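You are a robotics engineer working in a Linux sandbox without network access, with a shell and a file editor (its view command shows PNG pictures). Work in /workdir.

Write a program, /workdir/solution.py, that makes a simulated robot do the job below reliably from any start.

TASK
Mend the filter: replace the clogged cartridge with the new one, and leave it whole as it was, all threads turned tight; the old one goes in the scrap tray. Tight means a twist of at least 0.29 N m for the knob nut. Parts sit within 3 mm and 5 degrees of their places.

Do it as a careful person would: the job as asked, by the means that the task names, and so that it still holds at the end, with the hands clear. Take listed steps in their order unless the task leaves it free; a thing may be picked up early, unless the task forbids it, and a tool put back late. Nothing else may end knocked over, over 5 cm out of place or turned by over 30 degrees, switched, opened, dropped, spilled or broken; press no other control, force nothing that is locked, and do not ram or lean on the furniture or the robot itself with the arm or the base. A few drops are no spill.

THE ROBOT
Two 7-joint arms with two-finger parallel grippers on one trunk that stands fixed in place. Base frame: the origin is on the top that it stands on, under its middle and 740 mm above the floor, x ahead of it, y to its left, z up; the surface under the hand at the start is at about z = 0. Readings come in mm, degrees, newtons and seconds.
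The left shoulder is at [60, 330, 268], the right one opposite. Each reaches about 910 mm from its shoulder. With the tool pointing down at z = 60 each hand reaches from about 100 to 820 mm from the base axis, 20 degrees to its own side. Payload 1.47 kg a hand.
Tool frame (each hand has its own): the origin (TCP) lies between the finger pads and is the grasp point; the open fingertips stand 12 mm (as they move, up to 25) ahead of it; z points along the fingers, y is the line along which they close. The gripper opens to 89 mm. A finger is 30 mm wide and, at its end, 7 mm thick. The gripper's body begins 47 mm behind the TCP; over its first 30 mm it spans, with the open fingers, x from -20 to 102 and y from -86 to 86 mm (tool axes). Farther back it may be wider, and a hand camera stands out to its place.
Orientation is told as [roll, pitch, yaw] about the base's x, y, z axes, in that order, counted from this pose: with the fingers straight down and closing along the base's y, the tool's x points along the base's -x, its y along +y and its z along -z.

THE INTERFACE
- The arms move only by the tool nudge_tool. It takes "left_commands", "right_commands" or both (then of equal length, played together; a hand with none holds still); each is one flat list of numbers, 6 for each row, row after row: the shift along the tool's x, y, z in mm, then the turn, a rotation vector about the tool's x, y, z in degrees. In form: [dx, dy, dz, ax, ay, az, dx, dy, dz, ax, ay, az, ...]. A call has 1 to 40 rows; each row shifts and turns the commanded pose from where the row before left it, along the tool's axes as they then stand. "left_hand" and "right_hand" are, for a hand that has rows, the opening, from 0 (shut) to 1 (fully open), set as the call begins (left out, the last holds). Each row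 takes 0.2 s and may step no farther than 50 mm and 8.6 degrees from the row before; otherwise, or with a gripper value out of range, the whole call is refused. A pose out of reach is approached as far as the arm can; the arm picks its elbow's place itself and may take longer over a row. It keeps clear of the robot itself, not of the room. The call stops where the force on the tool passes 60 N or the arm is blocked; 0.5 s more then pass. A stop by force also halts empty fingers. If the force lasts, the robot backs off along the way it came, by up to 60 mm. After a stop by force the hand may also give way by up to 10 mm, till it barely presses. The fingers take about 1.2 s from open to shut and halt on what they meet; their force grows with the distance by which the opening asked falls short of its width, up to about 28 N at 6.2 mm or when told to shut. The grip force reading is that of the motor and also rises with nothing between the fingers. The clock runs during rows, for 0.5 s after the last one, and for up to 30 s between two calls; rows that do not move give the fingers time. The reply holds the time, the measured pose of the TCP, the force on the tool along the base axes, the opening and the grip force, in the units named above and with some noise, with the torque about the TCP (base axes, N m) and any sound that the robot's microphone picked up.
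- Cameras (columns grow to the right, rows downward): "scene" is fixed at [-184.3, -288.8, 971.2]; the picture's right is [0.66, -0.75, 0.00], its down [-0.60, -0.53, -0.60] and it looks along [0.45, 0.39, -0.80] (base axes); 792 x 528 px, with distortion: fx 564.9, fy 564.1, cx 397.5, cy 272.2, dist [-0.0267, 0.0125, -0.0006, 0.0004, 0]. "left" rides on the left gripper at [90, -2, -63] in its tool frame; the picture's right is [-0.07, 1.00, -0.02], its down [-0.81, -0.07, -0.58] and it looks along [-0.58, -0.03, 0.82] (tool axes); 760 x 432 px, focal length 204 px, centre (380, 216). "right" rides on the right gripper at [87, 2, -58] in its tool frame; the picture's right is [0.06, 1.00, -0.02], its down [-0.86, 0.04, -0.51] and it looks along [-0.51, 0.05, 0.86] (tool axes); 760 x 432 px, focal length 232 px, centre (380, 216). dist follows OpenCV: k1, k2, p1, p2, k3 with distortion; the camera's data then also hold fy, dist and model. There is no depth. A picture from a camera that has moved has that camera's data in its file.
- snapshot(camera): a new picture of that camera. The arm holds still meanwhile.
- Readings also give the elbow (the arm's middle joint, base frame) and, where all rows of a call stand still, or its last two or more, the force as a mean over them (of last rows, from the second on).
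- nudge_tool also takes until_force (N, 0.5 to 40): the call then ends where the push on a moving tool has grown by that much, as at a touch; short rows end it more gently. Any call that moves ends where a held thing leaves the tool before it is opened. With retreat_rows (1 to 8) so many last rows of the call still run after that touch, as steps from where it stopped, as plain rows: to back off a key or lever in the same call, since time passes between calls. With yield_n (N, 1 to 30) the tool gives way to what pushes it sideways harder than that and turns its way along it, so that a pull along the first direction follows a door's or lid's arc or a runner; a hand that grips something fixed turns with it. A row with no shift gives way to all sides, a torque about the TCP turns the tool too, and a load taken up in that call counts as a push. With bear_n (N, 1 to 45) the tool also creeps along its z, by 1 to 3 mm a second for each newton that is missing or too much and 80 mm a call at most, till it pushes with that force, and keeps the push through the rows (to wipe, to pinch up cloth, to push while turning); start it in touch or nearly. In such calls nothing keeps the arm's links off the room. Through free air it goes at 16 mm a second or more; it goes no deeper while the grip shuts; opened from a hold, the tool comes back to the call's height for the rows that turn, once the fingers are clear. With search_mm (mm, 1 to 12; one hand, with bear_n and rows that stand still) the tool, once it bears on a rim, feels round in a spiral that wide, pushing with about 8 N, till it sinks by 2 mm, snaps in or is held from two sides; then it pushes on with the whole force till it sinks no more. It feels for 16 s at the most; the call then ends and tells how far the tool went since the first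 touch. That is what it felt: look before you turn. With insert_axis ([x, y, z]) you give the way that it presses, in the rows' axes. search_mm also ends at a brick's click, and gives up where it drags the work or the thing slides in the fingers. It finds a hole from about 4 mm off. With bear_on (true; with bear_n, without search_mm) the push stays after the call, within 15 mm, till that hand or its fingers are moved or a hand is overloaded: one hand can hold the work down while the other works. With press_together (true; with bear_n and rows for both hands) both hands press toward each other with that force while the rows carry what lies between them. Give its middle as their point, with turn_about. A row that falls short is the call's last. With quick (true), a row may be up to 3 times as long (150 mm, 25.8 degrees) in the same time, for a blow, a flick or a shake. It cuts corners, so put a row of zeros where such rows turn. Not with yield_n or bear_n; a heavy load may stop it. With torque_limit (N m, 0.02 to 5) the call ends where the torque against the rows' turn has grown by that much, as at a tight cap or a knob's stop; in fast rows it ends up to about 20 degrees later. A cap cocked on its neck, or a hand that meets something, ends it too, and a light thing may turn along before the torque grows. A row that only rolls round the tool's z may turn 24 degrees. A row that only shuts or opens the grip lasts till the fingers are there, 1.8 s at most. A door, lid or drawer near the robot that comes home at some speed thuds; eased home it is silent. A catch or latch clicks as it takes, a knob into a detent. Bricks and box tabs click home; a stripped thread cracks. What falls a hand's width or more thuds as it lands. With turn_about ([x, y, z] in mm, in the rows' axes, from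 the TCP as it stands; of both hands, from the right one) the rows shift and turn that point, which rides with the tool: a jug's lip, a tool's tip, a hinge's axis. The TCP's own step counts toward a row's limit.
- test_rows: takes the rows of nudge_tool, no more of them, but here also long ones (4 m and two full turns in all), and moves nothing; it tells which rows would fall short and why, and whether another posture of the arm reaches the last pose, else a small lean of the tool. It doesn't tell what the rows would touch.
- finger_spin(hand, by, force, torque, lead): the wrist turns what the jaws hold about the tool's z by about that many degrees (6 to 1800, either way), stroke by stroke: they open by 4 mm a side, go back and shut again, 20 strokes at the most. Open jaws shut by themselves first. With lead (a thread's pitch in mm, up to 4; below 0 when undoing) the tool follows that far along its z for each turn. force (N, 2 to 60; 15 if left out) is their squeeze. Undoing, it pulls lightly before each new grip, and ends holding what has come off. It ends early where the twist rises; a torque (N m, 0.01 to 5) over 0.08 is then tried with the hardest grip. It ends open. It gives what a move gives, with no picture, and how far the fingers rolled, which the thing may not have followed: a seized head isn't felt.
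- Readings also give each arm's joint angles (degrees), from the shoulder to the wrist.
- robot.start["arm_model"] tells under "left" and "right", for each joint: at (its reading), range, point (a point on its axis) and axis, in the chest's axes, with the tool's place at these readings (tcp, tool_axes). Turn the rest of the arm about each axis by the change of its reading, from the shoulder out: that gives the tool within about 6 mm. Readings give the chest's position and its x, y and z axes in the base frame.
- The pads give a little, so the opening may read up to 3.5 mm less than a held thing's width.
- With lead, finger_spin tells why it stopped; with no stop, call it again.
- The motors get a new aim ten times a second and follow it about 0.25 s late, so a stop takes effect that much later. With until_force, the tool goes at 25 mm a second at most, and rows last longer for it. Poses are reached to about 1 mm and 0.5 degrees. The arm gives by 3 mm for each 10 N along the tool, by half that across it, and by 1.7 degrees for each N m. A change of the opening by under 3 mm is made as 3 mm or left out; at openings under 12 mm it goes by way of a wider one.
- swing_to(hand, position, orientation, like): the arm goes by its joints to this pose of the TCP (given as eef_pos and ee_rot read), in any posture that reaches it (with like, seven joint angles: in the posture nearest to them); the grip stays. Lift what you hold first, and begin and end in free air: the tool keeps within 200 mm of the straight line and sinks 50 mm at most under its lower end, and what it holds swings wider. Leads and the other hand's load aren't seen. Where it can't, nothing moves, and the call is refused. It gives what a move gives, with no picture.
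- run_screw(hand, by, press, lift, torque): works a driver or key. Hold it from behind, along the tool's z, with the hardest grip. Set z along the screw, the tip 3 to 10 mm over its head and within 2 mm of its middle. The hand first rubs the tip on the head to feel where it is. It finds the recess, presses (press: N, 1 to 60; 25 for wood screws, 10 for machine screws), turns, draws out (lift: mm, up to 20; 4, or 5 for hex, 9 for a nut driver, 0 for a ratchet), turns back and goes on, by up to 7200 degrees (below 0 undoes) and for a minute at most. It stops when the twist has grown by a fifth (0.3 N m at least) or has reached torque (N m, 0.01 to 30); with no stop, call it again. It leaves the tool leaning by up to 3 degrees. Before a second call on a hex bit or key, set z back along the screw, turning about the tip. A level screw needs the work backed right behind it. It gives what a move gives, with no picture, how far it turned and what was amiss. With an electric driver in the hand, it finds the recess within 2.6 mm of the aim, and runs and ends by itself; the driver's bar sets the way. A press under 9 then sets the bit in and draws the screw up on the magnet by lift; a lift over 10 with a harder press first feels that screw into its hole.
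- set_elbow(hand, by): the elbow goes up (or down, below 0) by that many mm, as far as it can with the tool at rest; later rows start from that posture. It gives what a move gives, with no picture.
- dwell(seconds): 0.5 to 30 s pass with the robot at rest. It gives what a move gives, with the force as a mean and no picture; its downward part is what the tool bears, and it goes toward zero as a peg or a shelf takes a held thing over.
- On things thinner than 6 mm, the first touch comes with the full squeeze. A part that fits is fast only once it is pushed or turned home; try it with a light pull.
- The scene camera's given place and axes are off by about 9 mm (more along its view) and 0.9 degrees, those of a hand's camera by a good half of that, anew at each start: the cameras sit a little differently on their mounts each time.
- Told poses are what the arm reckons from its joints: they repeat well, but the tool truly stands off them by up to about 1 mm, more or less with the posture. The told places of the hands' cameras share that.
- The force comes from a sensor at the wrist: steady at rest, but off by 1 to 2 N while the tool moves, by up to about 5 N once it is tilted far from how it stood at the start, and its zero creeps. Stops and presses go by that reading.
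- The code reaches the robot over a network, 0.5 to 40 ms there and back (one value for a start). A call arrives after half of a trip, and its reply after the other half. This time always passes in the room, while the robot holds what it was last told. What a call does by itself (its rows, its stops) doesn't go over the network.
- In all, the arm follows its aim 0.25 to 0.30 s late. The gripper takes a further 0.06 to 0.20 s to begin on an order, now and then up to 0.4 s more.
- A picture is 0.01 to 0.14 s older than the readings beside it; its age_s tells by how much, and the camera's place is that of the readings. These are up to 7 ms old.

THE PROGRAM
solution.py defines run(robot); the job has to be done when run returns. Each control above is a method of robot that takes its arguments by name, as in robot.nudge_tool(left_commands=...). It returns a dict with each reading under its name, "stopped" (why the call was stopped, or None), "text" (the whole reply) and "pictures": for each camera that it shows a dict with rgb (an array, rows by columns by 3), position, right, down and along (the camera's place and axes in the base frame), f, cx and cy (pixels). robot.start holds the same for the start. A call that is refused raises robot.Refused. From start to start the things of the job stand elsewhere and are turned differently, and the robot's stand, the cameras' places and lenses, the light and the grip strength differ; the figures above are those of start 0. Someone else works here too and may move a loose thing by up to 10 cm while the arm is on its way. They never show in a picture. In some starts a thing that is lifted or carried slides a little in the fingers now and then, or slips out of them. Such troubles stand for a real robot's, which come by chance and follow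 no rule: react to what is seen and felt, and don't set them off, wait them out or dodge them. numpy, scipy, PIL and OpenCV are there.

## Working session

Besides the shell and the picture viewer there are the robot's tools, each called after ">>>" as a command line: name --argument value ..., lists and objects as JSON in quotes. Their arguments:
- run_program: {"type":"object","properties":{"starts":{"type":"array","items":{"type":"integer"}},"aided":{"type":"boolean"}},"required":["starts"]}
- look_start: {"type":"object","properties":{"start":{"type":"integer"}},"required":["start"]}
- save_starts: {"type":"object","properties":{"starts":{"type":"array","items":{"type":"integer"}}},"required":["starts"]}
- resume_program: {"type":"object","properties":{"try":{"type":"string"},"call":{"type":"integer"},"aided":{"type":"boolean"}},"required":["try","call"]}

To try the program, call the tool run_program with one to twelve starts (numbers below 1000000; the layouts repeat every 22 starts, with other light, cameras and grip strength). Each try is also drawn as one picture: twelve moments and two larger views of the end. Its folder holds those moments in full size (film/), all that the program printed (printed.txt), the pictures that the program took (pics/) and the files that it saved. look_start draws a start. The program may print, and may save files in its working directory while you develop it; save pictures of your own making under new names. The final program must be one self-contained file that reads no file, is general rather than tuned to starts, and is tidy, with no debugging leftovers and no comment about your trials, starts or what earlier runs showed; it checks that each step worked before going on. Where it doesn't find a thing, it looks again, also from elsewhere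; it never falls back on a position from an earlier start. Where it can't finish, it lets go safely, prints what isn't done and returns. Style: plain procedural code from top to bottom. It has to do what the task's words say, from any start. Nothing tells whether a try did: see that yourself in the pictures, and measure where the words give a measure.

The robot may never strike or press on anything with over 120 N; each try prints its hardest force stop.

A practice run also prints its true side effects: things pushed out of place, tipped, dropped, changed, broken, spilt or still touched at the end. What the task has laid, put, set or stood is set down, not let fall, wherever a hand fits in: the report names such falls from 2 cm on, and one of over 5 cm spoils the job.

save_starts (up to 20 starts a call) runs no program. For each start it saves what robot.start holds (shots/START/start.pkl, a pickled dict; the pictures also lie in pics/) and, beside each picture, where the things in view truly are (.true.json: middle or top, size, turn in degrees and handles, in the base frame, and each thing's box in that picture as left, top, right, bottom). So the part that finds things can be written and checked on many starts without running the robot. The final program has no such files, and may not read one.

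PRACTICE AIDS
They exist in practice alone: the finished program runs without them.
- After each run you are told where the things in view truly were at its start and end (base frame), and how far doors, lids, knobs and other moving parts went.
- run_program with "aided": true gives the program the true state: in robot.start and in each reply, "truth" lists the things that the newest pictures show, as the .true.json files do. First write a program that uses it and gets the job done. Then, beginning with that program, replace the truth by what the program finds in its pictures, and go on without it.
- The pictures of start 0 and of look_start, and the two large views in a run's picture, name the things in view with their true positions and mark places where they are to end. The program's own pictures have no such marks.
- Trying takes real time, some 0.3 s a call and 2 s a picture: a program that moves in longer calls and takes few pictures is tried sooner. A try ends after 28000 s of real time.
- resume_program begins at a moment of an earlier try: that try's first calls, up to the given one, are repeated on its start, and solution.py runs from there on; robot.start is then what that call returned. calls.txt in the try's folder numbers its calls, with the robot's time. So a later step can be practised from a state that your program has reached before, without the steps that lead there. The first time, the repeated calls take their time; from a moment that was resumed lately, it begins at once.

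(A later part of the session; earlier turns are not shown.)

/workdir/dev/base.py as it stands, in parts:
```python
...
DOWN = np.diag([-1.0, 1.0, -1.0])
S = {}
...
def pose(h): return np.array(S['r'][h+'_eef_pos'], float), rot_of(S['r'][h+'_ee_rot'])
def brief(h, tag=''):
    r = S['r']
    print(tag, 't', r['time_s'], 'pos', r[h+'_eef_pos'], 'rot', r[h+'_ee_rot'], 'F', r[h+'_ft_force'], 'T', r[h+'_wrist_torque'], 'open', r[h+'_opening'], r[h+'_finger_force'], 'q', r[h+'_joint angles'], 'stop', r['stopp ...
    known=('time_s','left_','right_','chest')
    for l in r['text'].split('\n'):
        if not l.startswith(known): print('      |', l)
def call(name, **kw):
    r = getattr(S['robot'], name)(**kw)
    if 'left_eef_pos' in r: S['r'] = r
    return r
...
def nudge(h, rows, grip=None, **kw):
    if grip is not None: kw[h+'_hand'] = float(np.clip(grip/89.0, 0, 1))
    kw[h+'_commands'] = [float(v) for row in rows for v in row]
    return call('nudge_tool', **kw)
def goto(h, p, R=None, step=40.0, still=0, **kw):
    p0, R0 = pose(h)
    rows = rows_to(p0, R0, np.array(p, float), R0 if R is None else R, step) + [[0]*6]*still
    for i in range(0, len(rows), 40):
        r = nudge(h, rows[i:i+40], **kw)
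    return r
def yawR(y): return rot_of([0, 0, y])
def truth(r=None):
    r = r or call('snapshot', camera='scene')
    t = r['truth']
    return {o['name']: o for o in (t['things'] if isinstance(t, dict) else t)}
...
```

View /workdir/view/a.png

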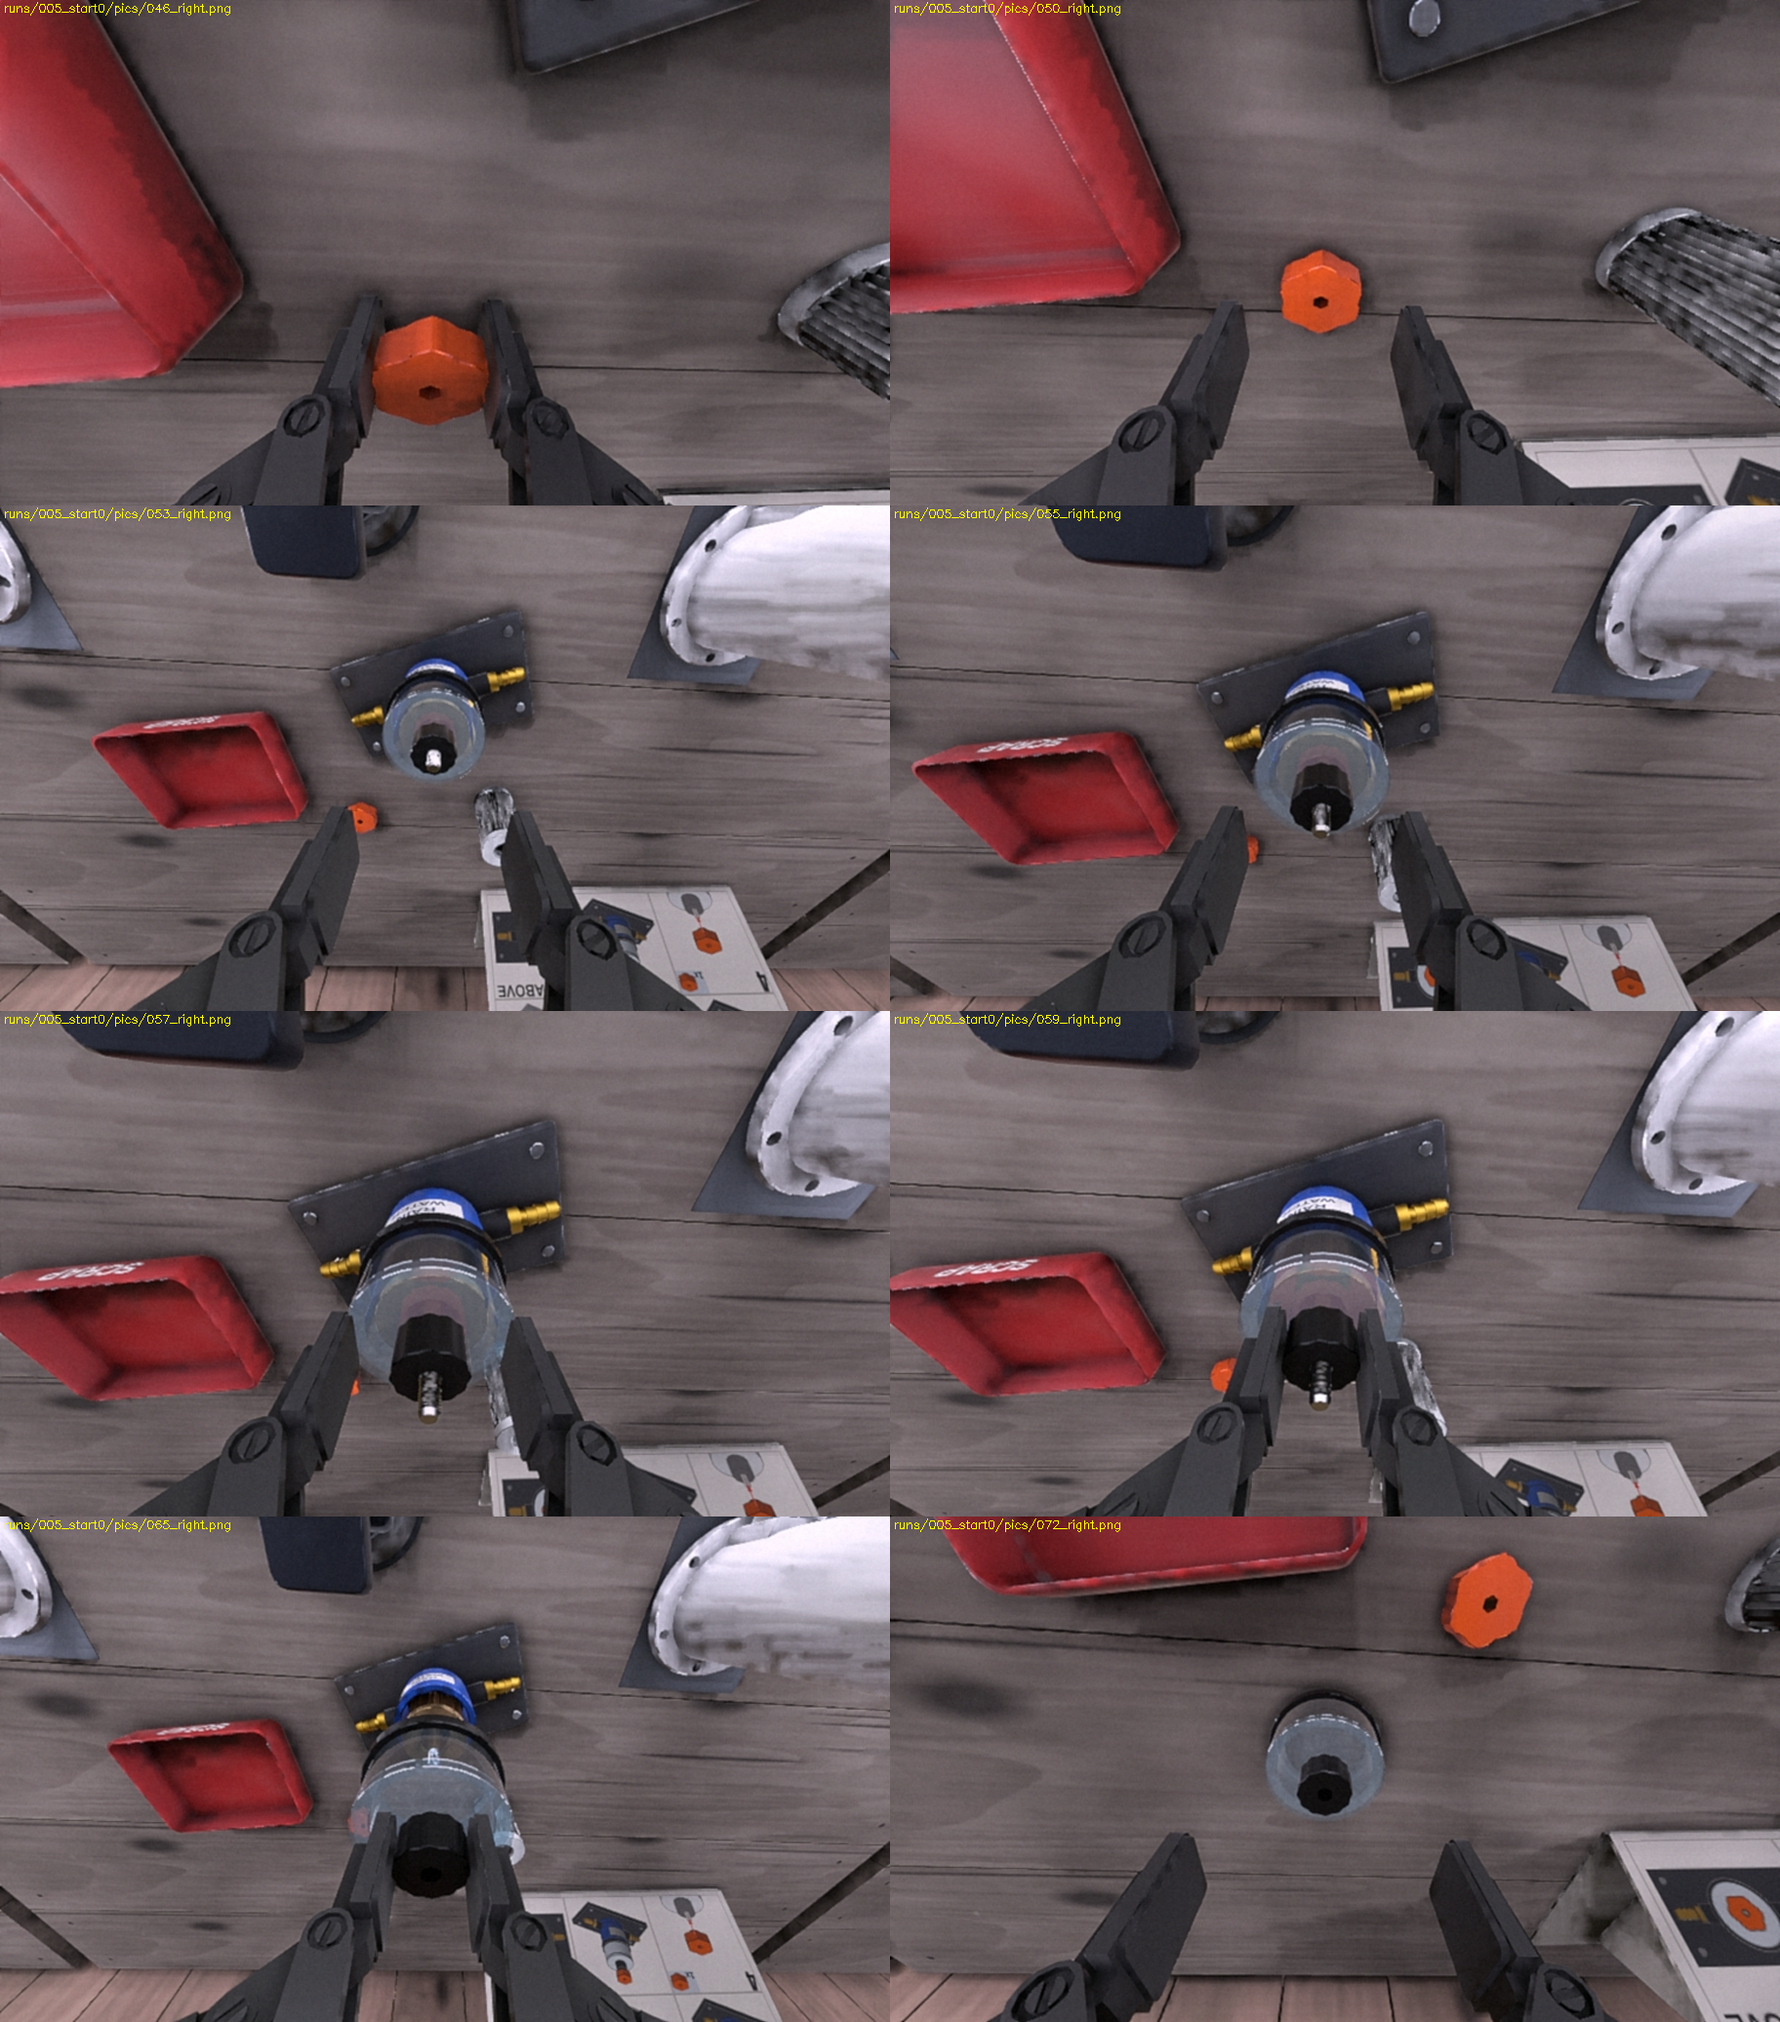

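View /workdir/view/b.png

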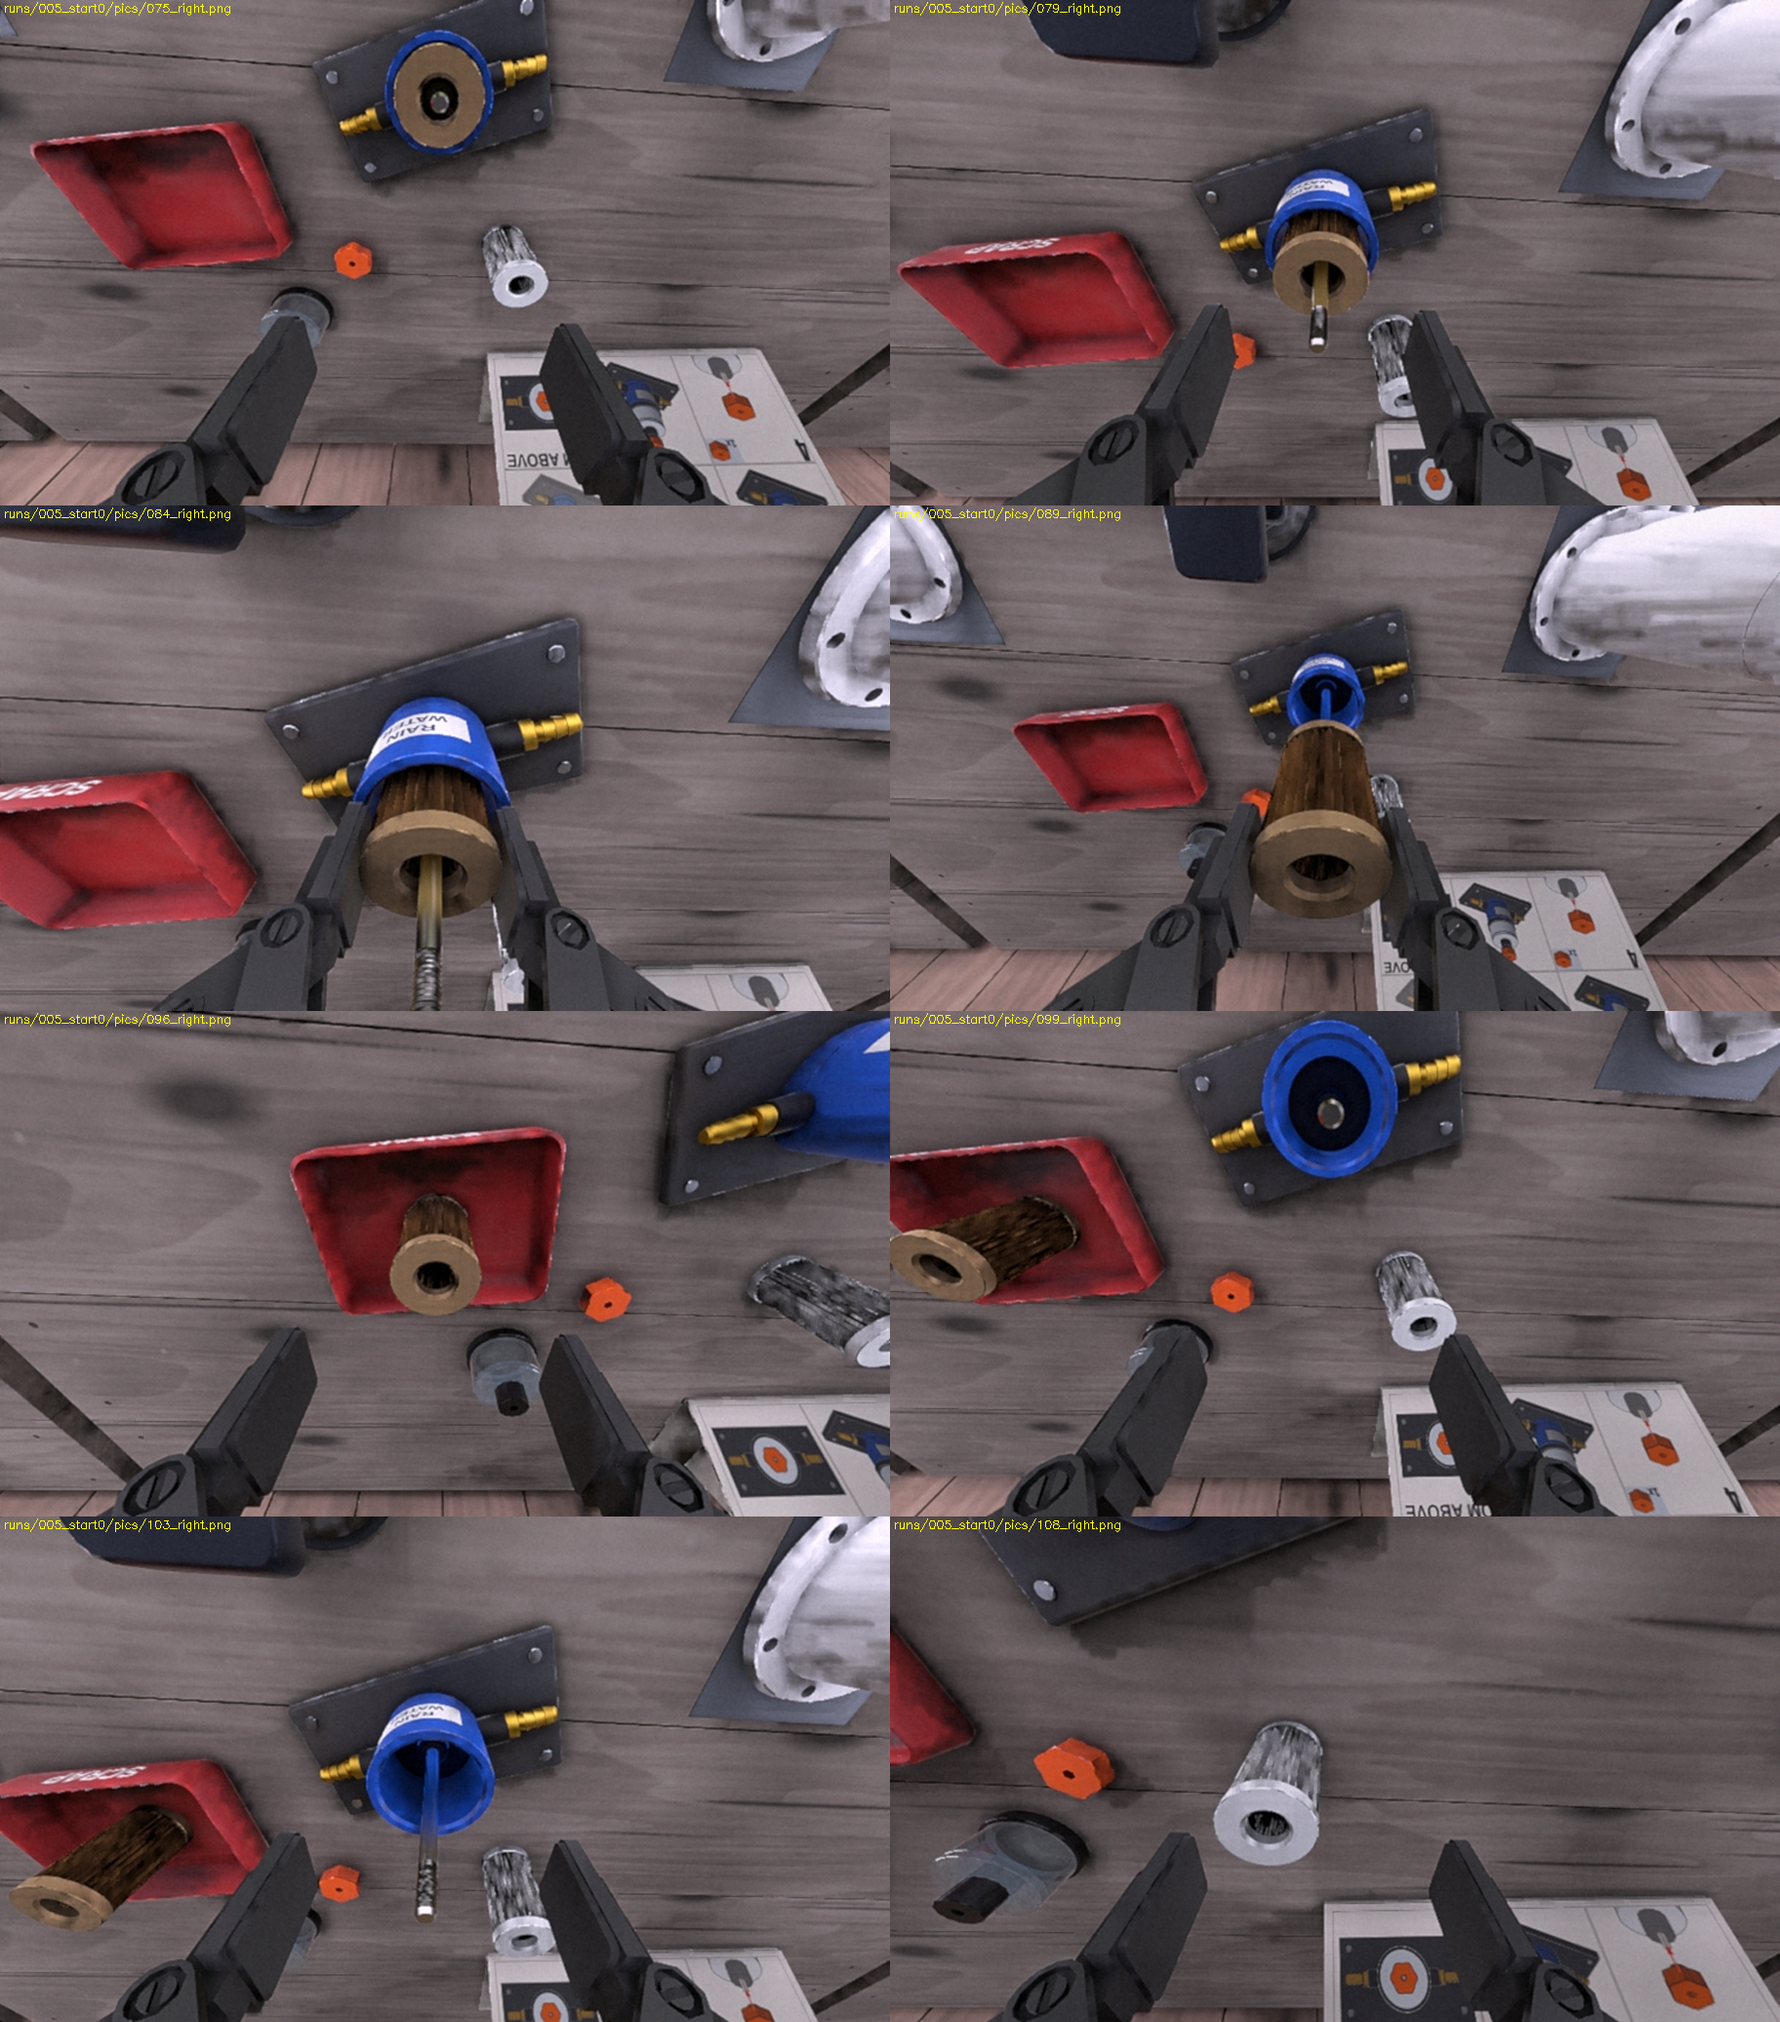

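```bash
cd /workdir && cat > dev/e4.py <<'E'
import time
def test(h, pts):
    p0,R0=pose(h); rows=[]
    for p,R in pts:
        p=np.array(p,float)
        rows+=list(R0.T@(p-p0))+list(Rot.from_matrix(R0.T@R).as_rotvec(degrees=True)); p0,R0=p,R
    try: r=call('test_rows',**{h+'_commands':[float(v) for v in rows]})
    except Exception as e: return 'REF '+str(e)
    return r['text'].replace('\n',' // ')
def run(robot):
    S['robot']=robot; S['r']=robot.start
    goto('left',[300,560,380],yawR(0)); brief('left','park')
    goto('right',[330,-100,300],yawR(0)); brief('right')
    t=time.time()
    for xy in [(204,-360),(234,-320),(236,-335),(210,-211)]:
        for y in (-90,0,90):
            print('R',xy,y,test('right',[((*xy,260),yawR(y)),((*xy,85),yawR(y))]))
    for xy in [(162,285),(90,198),(194,305),(389,252),(420,330)]:
        for y in (-90,0,90,135):
            print('R',xy,y,test('right',[((*xy,260),yawR(y)),((*xy,70),yawR(y))]))
    print(time.time()-t)
    print(test('right',[((142,-49,260),yawR(0)),((142,-49,160),yawR(0))]+[((142,-49,160),yawR(-a)) for a in range(30,331,30)]))
    goto('right',[204,-360,260],yawR(-60)); brief('right')
    goto('right',[204,-360,90],yawR(-60)); brief('right')
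    call('snapshot',camera='scene')
E
cat dev/base.py dev/e4.py > solution.py
```

```text
(no output)
```

>>> run_program --starts '[19]' --aided true

```text
start 19: the program ran to its end; ended at 9 s after 38 calls; force stops 0; side effects: none; picture: runs/006_start19/film.png
truly, at the start (base frame, mm): filter housing middle [142.0, -49.0, 76.0], turned -118.0 degrees; new cartridge middle [331.0, -153.0, 41.0], turned -109.0 degrees; filter cover middle [142.0, -49.0, 106.0], turned -118.0 degrees; knob nut middle [142.0, -49.0, 152.0], turned -12.0 degrees; clogged cartridge middle [142.0, -49.0, 66.0], turned -118.0 degrees; tray top [204.0, -360.0, 2.0], turned -95.0 degrees; leaflet middle [486.0, 170.0, 131.0], turned -102.0 degrees; scrap tray middle [204.0, -360.0, 15.0], turned -95.0 degrees
truly, at the end (base frame, mm): filter housing middle [142.0, -49.0, 76.0], turned -118.0 degrees; new cartridge middle [331.0, -153.0, 41.0], turned -109.0 degrees; filter cover middle [142.0, -49.0, 106.0], turned -118.0 degrees; knob nut middle [142.0, -49.0, 152.0], turned -12.0 degrees; clogged cartridge middle [142.0, -49.0, 66.0], turned -118.0 degrees; tray top [204.0, -360.0, 2.0], turned -95.0 degrees; scrap tray middle [204.0, -360.0, 15.0], turned -95.0 degrees; leaflet middle [486.0, 170.0, 131.0], turned -102.0 degrees
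xes)
R (194, 305) 135 every row is in reach
R (389, 252) -90 right hand would fall short: row 1, 2 (row 1: the arm would meet the robot's body; short by 347.0 mm and 87.0 degrees; another posture of the arm reaches the last pose)
R (389, 252) 0 right hand would fall short: row 1, 2 (row 1: the arm would meet the robot's body; short by 323.0 mm and 0.0 degrees; another posture of the arm reaches the last pose)
R (389, 252) 90 every row is in reach
R (389, 252) 135 every row is in reach
R (420, 330) -90 right hand would fall short: row 1, 2 (row 1: the arm would meet the robot's body; short by 428.0 mm and 87.0 degrees; no clear posture reaches the last pose from here; it does with the tool turned by [30.0, 0.0, 0.0] degrees about the base axes)
R (420, 330) 0 right hand would fall short: row 1, 2 (row 1: the arm would meet the robot's body; short by 405.0 mm and 0.0 degrees; no clear posture reaches the last pose from here; it does with the tool turned by [30.0, 0.0, 0.0] degrees about the base axes)
R (420, 330) 90 right hand would fall short: row 1, 2 (row 1: the arm is stretched; short by 81.0 mm and 16.0 degrees; no clear posture reaches the last pose from here; it does with the tool turned by [30.0, 0.0, 0.0] degrees about the base axes)
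R (420, 330) 135 right hand would fall short: row 1, 2 (row 1: the arm is stretched; short by 81.0 mm and 25.0 degrees; no clear posture reaches the last pose from here; it does with the tool turned by [21.0, -21.0, 0.0] degrees about the base axes)
4.863646984100342
right hand would fall short: row 1, 2, 3, 4, 5, 6, 7, 8 (row 1: the arm would meet the robot's body; short by 147.0 mm and 0.0 degrees; another posture of the arm reaches the last pose)
 t 8.2 pos [303.6, -154.9, 291.6] rot [0.1, 0.0, -12.3] F [0.1, -0.2, 0.0] T [0.01, 0.03, 0.0] open 89.0 0.1 q [-50.4, -73.6, 46.1, 132.8, 46.5, 107.3, 175.6] stop None
      | right hand out of reach, approached as far as the arm can: row 2 (row 2: the arm would meet the robot's body; short by 12.0 mm and 3.0 degrees)
      | right joints allow a turn about the tool's z of: [0.0, -360.0]
 t 8.9 pos [303.7, -154.1, 291.7] rot [0.0, 0.0, -12.2] F [0.0, -0.2, 0.3] T [0.03, 0.01, 0.0] open 89.0 0.0 q [-50.4, -73.5, 46.2, 132.6, 46.5, 107.3, 175.6] stop None
      | right hand out of reach, approached as far as the arm can: row 1 (row 1: the arm would meet the robot's body; short by 38.0 mm and 6.0 degrees)
      | right joints allow a turn about the tool's z of: [0.0, -360.0]
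```

```bash
cd /workdir; d=$(ls -d runs/* | tail -1); cat $d/printed.txt | cut -c1-420 | head -42
```

```text
park t 4.0 pos [300.4, 560.2, 378.6] rot [-0.2, 0.0, 0.0] F [-0.3, 0.0, -0.2] T [0.01, -0.05, 0.01] open 89.0 0.1 q [57.5, -69.3, -42.8, 112.0, -47.2, 120.2, -169.2] stop None
      | left joints allow a turn about the tool's z of: [30.0, -360.0]
 t 6.1 pos [329.2, -100.5, 299.4] rot [-0.1, 0.1, 0.0] F [0.1, -0.7, 0.2] T [0.1, 0.02, 0.0] open 89.0 0.1 q [-51.4, -67.6, 52.5, 123.6, 49.2, 105.0, 171.8] stop None
      | right joints allow a turn about the tool's z of: [0.0, -360.0]
R (204, -360) -90 right hand would fall short: row 1, 2 (row 1: the arm would meet the robot's body; short by 266.0 mm and 83.0 degrees; no clear posture reaches the last pose from here; it does with the tool turned by [0.0, 15.0, 0.0] degrees about the base axes)
R (204, -360) 0 right hand would fall short: row 2 (row 2: the arm would meet the robot's body; short by 152.0 mm and 0.0 degrees; no clear posture reaches the last pose from here; it does with the tool turned by [-21.0, 21.0, 0.0] degrees about the base axes)
R (204, -360) 90 right hand would fall short: row 2 (row 2: the arm would meet the robot's body; short by 142.0 mm and 0.0 degrees; no clear posture reaches the last pose from here; it does with the tool turned by [0.0, 15.0, 0.0] degrees about the base axes)
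R (234, -320) -90 right hand would fall short: row 1, 2 (row 1: the arm would meet the robot's body; short by 223.0 mm and 83.0 degrees; another posture of the arm reaches the last pose)
R (234, -320) 0 right hand would fall short: row 2 (row 2: the arm would meet the robot's body; short by 153.0 mm and 0.0 degrees; no clear posture reaches the last pose from here; it does with the tool turned by [-11.0, 11.0, 0.0] degrees about the base axes)
R (234, -320) 90 right hand would fall short: row 2 (row 2: the arm would meet the robot's body; short by 19.0 mm and 0.0 degrees; another posture of the arm reaches the last pose)
R (236, -335) -90 right hand would fall short: row 1, 2 (row 1: the arm would meet the robot's body; short by 234.0 mm and 83.0 degrees; another posture of the arm reaches the last pose)
R (236, -335) 0 right hand would fall short: row 2 (row 2: the arm would meet the robot's body; short by 149.0 mm and 0.0 degrees; another posture of the arm reaches the last pose)
R (236, -335) 90 right hand would fall short: row 2 (row 2: the arm would meet the robot's body; short by 18.0 mm and 0.0 degrees; another posture of the arm reaches the last pose)
R (210, -211) -90 right hand would fall short: row 1, 2 (row 1: the arm would meet the robot's body; short by 156.0 mm and 84.0 degrees; another posture of the arm reaches the last pose)
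R (210, -211) 0 right hand would fall short: row 2 (row 2: the arm would meet the robot's body; short by 160.0 mm and 0.0 degrees; another posture of the arm reaches the last pose)
R (210, -211) 90 every row is in reach
R (162, 285) -90 right hand would fall short: row 1, 2 (row 1: the arm would meet the robot's body; short by 412.0 mm and 88.0 degrees; no clear posture reaches the last pose from here)
R (162, 285) 0 right hand would fall short: row 1, 2 (row 1: the arm would meet the robot's body; short by 381.0 mm and 0.0 degrees; no clear posture reaches the last pose from here; it does with the tool turned by [21.0, 21.0, 0.0] degrees about the base axes)
R (162, 285) 90 right hand would fall short: row 1, 2 (row 1: the arm would meet the other arm; short by 22.0 mm and 5.0 degrees; no clear posture reaches the last pose from here)
R (162, 285) 135 right hand would fall short: row 2 (row 2: the arm would meet the other arm; short by 165.0 mm and 0.0 degrees; no clear posture reaches the last pose from here; it does with the tool turned by [0.0, 15.0, 0.0] degrees about the base axes)
R (90, 198) -90 right hand would fall short: row 1, 2 (row 1: the arm would meet the robot's body; short by 371.0 mm and 87.0 degrees; no clear posture reaches the last pose from here; it does with the tool turned by [21.0, 21.0, 0.0] degrees about the base axes)
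R (90, 198) 0 right hand would fall short: row 1, 2 (row 1: the arm would meet the robot's body; short by 332.0 mm and 0.0 degrees; no clear posture reaches the last pose from here; it does with the tool turned by [11.0, 11.0, 0.0] degrees about the base axes)
R (90, 198) 90 every row is in reach
R (90, 198) 135 every row is in reach
R (194, 305) -90 right hand would fall short: row 1, 2 (row 1: the arm would meet the robot's body; short by 420.0 mm and 88.0 degrees; no clear posture reaches the last pose from here)
R (194, 305) 0 right hand would fall short: row 1, 2 (row 1: the arm would meet the robot's body; short by 391.0 mm and 0.0 degrees; no clear posture reaches the last pose from here; it does with the tool turned by [21.0, 21.0, 0.0] degrees about the base axes)
R (194, 305) 90 right hand would fall short: row 1, 2 (row 1: the arm would meet the other arm; short by 4.0 mm and 1.0 degrees; no clear posture reaches the last pose from here; it does with the tool turned by [21.0, 21.0, 0.0] degrees about the base axes)
R (194, 305) 135 every row is in reach
R (389, 252) -90 right hand would fall short: row 1, 2 (row 1: the arm would meet the robot's body; short by 347.0 mm and 87.0 degrees; another posture of the arm reaches the last pose)
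R (389, 252) 0 right hand would fall short: row 1, 2 (row 1: the arm would meet the robot's body; short by 323.0 mm and 0.0 degrees; another posture of the arm reaches the last pose)
R (389, 252) 90 every row is in reach
R (389, 252) 135 every row is in reach
R (420, 330) -90 right hand would fall short: row 1, 2 (row 1: the arm would meet the robot's body; short by 428.0 mm and 87.0 degrees; no clear posture reaches the last pose from here; it does with the tool turned by [30.0, 0.0, 0.0] degrees about the base axes)
R (420, 330) 0 right hand would fall short: row 1, 2 (row 1: the arm would meet the robot's body; short by 405.0 mm and 0.0 degrees; no clear posture reaches the last pose from here; it does with the tool turned by [30.0, 0.0, 0.0] degrees about the base axes)
R (420, 330) 90 right hand would fall short: row 1, 2 (row 1: the arm is stretched; short by 81.0 mm and 16.0 degrees; no clear posture reaches the last pose from here; it does with the tool turned by [30.0, 0.0, 0.0] degrees about the base axes)
R (420, 330) 135 right hand would fall short: row 1, 2 (row 1: the arm is stretched; short by 81.0 mm and 25.0 degrees; no clear posture reaches the last pose from here; it does with the tool turned by [21.0, -21.0, 0.0] degrees about the base axes)
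4.863646984100342
right hand would fall short: row 1, 2, 3, 4, 5, 6, 7, 8 (row 1: the arm would meet the robot's body; short by 147.0 mm and 0.0 degrees; another posture of the arm reaches the last pose)
 t 8.2 pos [303.6, -154.9, 291.6] rot [0.1, 0.0, -12.3] F [0.1, -0.2, 0.0] T [0.01, 0.03, 0.0] open 89.0 0.1 q [-50.4, -73.6, 46.1, 132.8, 46.5, 107.3, 175.6] stop None
      | right hand out of reach, approached as far as the arm can: row 2 (row 2: the arm would meet the robot's body; short by 12.0 mm and 3.0 degrees)
      | right joints allow a turn about the tool's z of: [0.0, -360.0]
 t 8.9 pos [303.7, -154.1, 291.7] rot [0.0, 0.0, -12.2] F [0.0, -0.2, 0.3] T [0.03, 0.01, 0.0] open 89.0 0.0 q [-50.4, -73.5, 46.2, 132.6, 46.5, 107.3, 175.6] stop None
```

```bash
cd /workdir && tail -1 runs/005_start0/calls.txt; cat >> dev/base.py <<'E'
def frame(psi, lean=0):
    return Rot.from_euler('z', psi, degrees=True).as_matrix() @ Rot.from_euler('y', -lean, degrees=True).as_matrix() @ np.diag([1.,-1,-1])
def rpy(R): return [float(v) for v in Rot.from_matrix(R @ DOWN).as_euler('xyz', degrees=True)]
def brief(h, tag=''):
    r = S['r']
    print(tag, 't', r['time_s'], r[h+'_eef_pos'], r[h+'_ee_rot'], 'F', r[h+'_ft_force'], 'T', r[h+'_wrist_torque'], 'open', r[h+'_opening'], r[h+'_finger_force'], 'stop', (r['stopped'] or '')[:90])
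    known=('time_s','left_','right_','chest','right joints','left joints','stopped')
    for l in r['text'].split('\n'):
        if not l.startswith(known): print('      |', l)
def show(names, r=None):
    T = truth(r)
    for n in names:
        if n in T: print('   TRUE', n, T[n]['centre'], T[n]['yaw'], T[n]['tilt'], T[n]['foot_top_z'])
    return T
E
cat > dev/e5.py <<'E'
import time
def run(robot):
    S['robot']=robot; S['r']=robot.start
    h='right'
    c=np.array([163.2,69,0])
    R=frame(70)
    r=call('swing_to',hand=h,position=[335,77,250],orientation=rpy(R),like=[55,-5,0,110,0,70,-15]); brief(h,'swing'); print(r[h+'_joint angles'], 'truth' in r, [o['name'] for o in r['truth']])
    goto(h,[335,77,82],R); nudge(h,[[0]*6],grip=0); brief(h,'grip')
    goto(h,[335,77,250],R); call('snapshot',camera=h); goto(h,c+[0,0,250],R); show(['new cartridge'],S['r'])
    for dx in (5,3,2,0):
        goto(h,c+[dx,0,175],R)
        goto(h,c+[dx,0,95],R,step=5,until_force=5); brief(h,'cart dx %g'%dx); show(['new cartridge'],S['r'])
    nudge(h,[[0]*6],grip=70); show(['new cartridge'])
    goto(h,c+[0,0,92],R,step=2,until_force=3,grip=89); brief(h,'palm')
    goto(h,c+[0,0,200],R); call('snapshot',camera=h)
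    goto(h,[420,-99,200],R,grip=60); goto(h,[420,-99,70],R); nudge(h,[[0]*6],grip=0); brief(h,'grip'); call('snapshot',camera=h)
    goto(h,[420,-99,240],R); goto(h,c+[0,0,240],R); show(['filter cover'])
    for dx in (4,2.5,1.5,-1.5,-2.5,0):
        goto(h,c+[dx,0,190],R)
        goto(h,c+[dx,0,130],R,step=4,until_force=5); brief(h,'cover dx %g'%dx)
    nudge(h,[[0]*6],grip=60); show(['filter cover'])
    goto(h,c+[0,0,200],R)
    R2=frame(30)
    goto(h,[330,-21,200],R2); goto(h,[330,-21,26],R2);call('snapshot',camera=h); nudge(h,[[0]*6],grip=0); brief(h,'grip corner'); call('snapshot',camera=h)
    nudge(h,[[0]*6],grip=60); R2=frame(45); goto(h,[330,-21,26],R2); nudge(h,[[0]*6],grip=0); brief(h,'grip 15'); show(['knob nut'])
    goto(h,[330,-21,200],R2); goto(h,c+[0,0,200],R); show(['knob nut']); call('snapshot',camera=h)
    for dx in (4,2.5,1.5,-1.5,-2.5,0):
        goto(h,c+[dx,0,180],R)
        goto(h,c+[dx,0,155],R,step=1.5,until_force=5); brief(h,'nut dx %g'%dx)
    show(['knob nut'])
E
cat dev/base.py dev/e5.py > solution.py
```

```text
98 257.2 s snapshot
```

>>> resume_program --try "005_start0" --call 97 --aided true

```text
start 0: the program ran to its end; ended at 346 s after 67 calls; force stops 0; side effects: rf knob is still touched; picture: runs/007_start0/film.png
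truly, at the start (base frame, mm): filter housing middle [163.0, 69.0, 74.0], turned -71.0 degrees; new cartridge middle [308.0, 149.0, 41.0], turned -78.0 degrees; filter cover middle [163.0, 69.0, 102.0], turned -71.0 degrees; knob nut middle [163.0, 69.0, 146.0], turned 73.0 degrees; clogged cartridge middle [163.0, 69.0, 65.0], turned -71.0 degrees; tray top [266.0, -178.0, 4.0], turned -82.0 degrees; leaflet middle [579.0, 371.0, 132.0], turned -87.0 degrees; scrap tray middle [266.0, -178.0, 17.0], turned -82.0 degrees
truly, at the end (base frame, mm): filter housing middle [161.0, 67.0, 74.0], turned -71.0 degrees; new cartridge middle [160.0, 67.0, 65.0], turned -77.0 degrees; filter cover middle [160.0, 67.0, 102.0], turned -74.0 degrees; knob nut middle [163.0, 69.0, 160.0], turned 85.0 degrees; clogged cartridge middle [266.0, -177.0, 45.0], turned -71.0 degrees; tray top [266.0, -178.0, 4.0], turned -82.0 degrees; leaflet middle [579.0, 371.0, 132.0], turned -87.0 degrees; scrap tray middle [266.0, -178.0, 17.0], turned -82.0 degrees
 29.7 28.3 stop stopped in row 10 (right hand): the force on the tool changed by as much as was asked; the
cover dx -1.5 t 310.2 [163.5, 69.7, 140.8] [0.0, 0.0, -109.9] F [0.3, -0.1, 0.2] T [-0.02, -0.07, 0.0] open 29.7 27.6 stop stopped in row 15 (right hand): the force on the tool changed by as much as was asked; the
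cover dx -2.5 t 312.8 [160.8, 68.8, 176.2] [0.1, 0.4, -110.4] F [0.2, 0.1, -1.2] T [-0.02, 0.01, -0.02] open 29.7 28.1 stop stopped in row 6 (right hand): the force on the tool changed by as much as was asked; the 
cover dx 0 t 315.1 [162.5, 69.2, 176.6] [-0.1, -0.1, -109.9] F [0.0, 0.2, -1.2] T [-0.03, 0.0, -0.02] open 29.7 27.8 stop stopped in row 5 (right hand): the force on the tool changed by as much as was asked; the 
   TRUE filter cover [160.0, 67.0, 102.0] -74.0 0 [70.0, 135.0]
grip corner t 321.9 [330.0, -20.9, 25.7] [-0.1, 0.0, -150.3] F [0.2, -0.1, 0.4] T [-0.01, 0.01, -0.01] open 40.7 28.6 stop 
grip 15 t 326.1 [330.1, -20.6, 25.8] [0.2, 0.0, -134.7] F [0.1, 0.1, 0.3] T [-0.02, -0.01, -0.01] open 40.7 27.0 stop 
   TRUE knob nut [330.0, -21.0, 11.0] 60.0 0 [0.0, 22.0]
   TRUE knob nut [163.0, 69.0, 186.0] 85.0 0 [174.0, 197.0]
nut dx 4 t 332.6 [167.6, 68.7, 174.6] [-0.1, 0.2, -110.1] F [0.1, 0.0, 0.3] T [-0.02, 0.01, -0.02] open 40.7 27.1 stop stopped in row 7 (right hand): the force on the tool changed by as much as was asked; the 
nut dx 2.5 t 335.2 [165.7, 68.9, 174.3] [-0.1, 0.1, -110.1] F [0.0, 0.1, 0.5] T [-0.04, 0.01, -0.01] open 40.7 27.4 stop stopped in row 7 (right hand): the force on the tool changed by as much as was asked; the 
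nut dx 1.5 t 337.9 [164.6, 69.6, 174.2] [-0.1, 0.0, -109.6] F [0.1, 0.0, 0.6] T [-0.04, 0.01, 0.0] open 40.7 26.7 stop stopped in row 7 (right hand): the force on the tool changed by as much as was asked; the 
nut dx -1.5 t 340.6 [161.5, 67.8, 173.0] [-0.1, 0.0, -110.1] F [0.1, -0.3, 0.0] T [-0.02, 0.02, -0.01] open 40.7 27.2 stop stopped in row 7 (right hand): the force on the tool changed by as much as was asked; the 
nut dx -2.5 t 343.4 [161.0, 70.2, 174.3] [-0.1, 0.0, -110.2] F [0.1, 0.1, 0.4] T [0.0, -0.01, -0.01] open 40.7 27.5 stop stopped in row 7 (right hand): the force on the tool changed by as much as was asked; the 
nut dx 0 t 346.1 [163.1, 69.0, 174.4] [0.4, -0.2, -109.6] F [0.2, 0.3, 0.2] T [-0.02, 0.0, -0.01] open 40.7 26.6 stop stopped in row 7 (right hand): the force on the tool changed by as much as was asked; the 
   TRUE knob nut [163.0, 69.0, 160.0] 85.0 0 [148.0, 171.0]
```

```bash
cd /workdir; d=$(ls -d runs/* | tail -1); cat $d/printed.txt | head -24; ls $d/pics | grep png | tr '\n' ' '; tail -1 $d/calls.txt
```

```text
swing t 260.3 [335.5, 77.3, 250.0] [-0.2, -0.1, -109.9] F [0.1, -0.1, 0.1] T [0.01, 0.01, -0.01] open 88.9 0.1 stop 
[53.2, 3.5, 2.7, 109.1, 0.0, 67.6, -14.1] True ['filter housing', 'new cartridge', 'filter cover', 'knob nut', 'clogged cartridge', 'tray', 'leaflet', 'scrap tray']
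grip t 264.0 [335.0, 76.7, 82.1] [0.0, 0.1, -110.2] F [0.0, -0.1, 0.3] T [0.01, -0.01, -0.01] open 49.5 27.1 stop 
   TRUE new cartridge [163.0, 69.0, 208.0] -77.0 0 [167.0, 249.0]
cart dx 5 t 269.6 [168.2, 69.2, 159.6] [0.0, 0.1, -110.2] F [-0.1, 0.1, -0.6] T [-0.04, 0.0, -0.02] open 49.5 27.3 stop stopped in row 6 (right hand): the force on the tool changed by as much as was asked; the 
   TRUE new cartridge [168.0, 69.0, 118.0] -78.0 1 [76.0, 160.0]
cart dx 3 t 274.0 [166.0, 69.0, 113.3] [-0.5, -0.1, -110.2] F [-0.8, 0.2, 0.7] T [0.0, 0.12, 0.0] open 49.5 27.4 stop stopped in row 15 (right hand): the force on the tool changed by as much as was asked; the
   TRUE new cartridge [165.0, 69.0, 72.0] -78.0 2 [30.0, 114.0]
cart dx 2 t 278.6 [165.0, 69.6, 107.1] [-0.4, 0.3, -109.6] F [-1.6, 0.9, 0.4] T [0.07, 0.1, -0.01] open 49.5 27.4 stop stopped in row 16 (right hand): the force on the tool changed by as much as was asked; the
   TRUE new cartridge [164.0, 69.0, 66.0] -77.0 2 [24.0, 108.0]
cart dx 0 t 283.2 [163.5, 69.6, 106.5] [0.1, 0.3, -110.2] F [0.0, -0.1, 0.7] T [0.01, -0.01, 0.0] open 49.5 27.9 stop stopped in row 16 (right hand): the force on the tool changed by as much as was asked; the
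   TRUE new cartridge [163.0, 70.0, 65.0] -78.0 1 [24.0, 107.0]
   TRUE new cartridge [163.0, 69.0, 65.0] -77.0 0 [24.0, 106.0]
palm t 285.9 [163.2, 69.3, 102.1] [0.1, 0.3, -109.7] F [-0.1, -0.7, 0.7] T [0.02, -0.01, -0.01] open 88.9 0.0 stop stopped in row 5 (right hand): the force on the tool changed by as much as was asked; the 
grip t 292.2 [419.4, -98.0, 70.6] [0.1, -0.1, -110.1] F [0.6, 0.2, -0.1] T [-0.01, -0.02, -0.01] open 29.7 27.7 stop 
   TRUE filter cover [164.0, 69.0, 202.0] -70.0 1 [170.0, 235.0]
cover dx 4 t 300.1 [166.3, 69.6, 177.3] [0.1, 0.1, -110.4] F [-0.5, -0.2, -0.8] T [0.0, 0.01, 0.0] open 29.7 27.5 stop stopped in row 6 (right hand): the force on the tool changed by as much as was asked; the 
cover dx 2.5 t 302.6 [165.3, 69.4, 176.0] [-0.2, -0.1, -109.9] F [-1.1, 0.5, -0.4] T [-0.01, 0.02, -0.02] open 29.7 28.3 stop stopped in row 6 (right hand): the force on the tool changed by as much as was asked; the 
cover dx 1.5 t 305.9 [164.1, 69.2, 155.7] [0.1, 0.2, -110.0] F [-0.6, 1.0, -1.4] T [0.01, 0.0, -0.02] open 29.7 28.3 stop stopped in row 10 (right hand): the force on the tool changed by as much as was asked; the
cover dx -1.5 t 310.2 [163.5, 69.7, 140.8] [0.0, 0.0, -109.9] F [0.3, -0.1, 0.2] T [-0.02, -0.07, 0.0] open 29.7 27.6 stop stopped in row 15 (right hand): the force on the tool changed by as much as was asked; the
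cover dx -2.5 t 312.8 [160.8, 68.8, 176.2] [0.1, 0.4, -110.4] F [0.2, 0.1, -1.2] T [-0.02, 0.01, -0.02] open 29.7 28.1 stop stopped in row 6 (right hand): the force on the tool changed by as much as was asked; the 
cover dx 0 t 315.1 [162.5, 69.2, 176.6] [-0.1, -0.1, -109.9] F [0.0, 0.2, -1.2] T [-0.03, 0.0, -0.02] open 29.7 27.8 stop stopped in row 5 (right hand): the force on the tool changed by as much as was asked; the 
   TRUE filter cover [160.0, 67.0, 102.0] -74.0 0 [70.0, 135.0]
grip corner t 321.9 [330.0, -20.9, 25.7] [-0.1, 0.0, -150.3] F [0.2, -0.1, 0.4] T [-0.01, 0.01, -0.01] open 40.7 28.6 stop 
121_right.png 133_scene.png 136_right.png 140_right.png 143_scene.png 158_scene.png 162_right.png 164_right.png 168_scene.png 171_scene.png 172_right.png 185_scene.png 164 346.1 s snapshot
```

```bash
cd /workdir && cat > dev/e6.py <<'E'
import time
def run(robot):
    S['robot']=robot; S['r']=robot.start
    h='right'
    Z=[0]*6
    nudge(h,[[0,0,-6,0,0,0]]); brief(h,'up')
    for k in range(2): nudge(h,[Z]); brief(h,'still')
    for d in (0.3,0.3,-0.3,-0.3,-0.3,10,-10):
        nudge(h,[[d,0,0,0,0,0]]); brief(h,'x%g'%d)
    for k in range(2): nudge(h,[Z]); brief(h,'still')
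    nudge(h,[[0,0,1.5,0,0,0]]*8,until_force=3); brief(h,'touch')
    nudge(h,[Z]*3,bear_n=5,search_mm=5); brief(h,'search'); show(['knob nut','filter housing'],S['r'])
    nudge(h,[Z]*3); brief(h,'still')
    print(S['r'][h+'_joint angles'])
    for k in range(9):
        n=6 if k==0 else 10
        r=nudge(h,[[0,0,1.25*24/360,0,0,23.9]]*n,torque_limit=0.15); brief(h,'turn'); show(['knob nut'],S['r'])
        if r['stopped']: break
        nudge(h,[Z],grip=52)
        nudge(h,[[0,0,0,0,0,-23.9]]*10); 
        nudge(h,[Z],grip=0); brief(h,'grip')
    for k in range(14):
        nudge(h,[[0,0,0,0,0,2]]*2+[Z]*2); brief(h,'tight'); show(['knob nut','filter housing'],S['r'])
        if abs(S['r'][h+'_wrist_torque'][2])>1.2: break
E
cat dev/base.py dev/e6.py > solution.py
```

```text
(no output)
```

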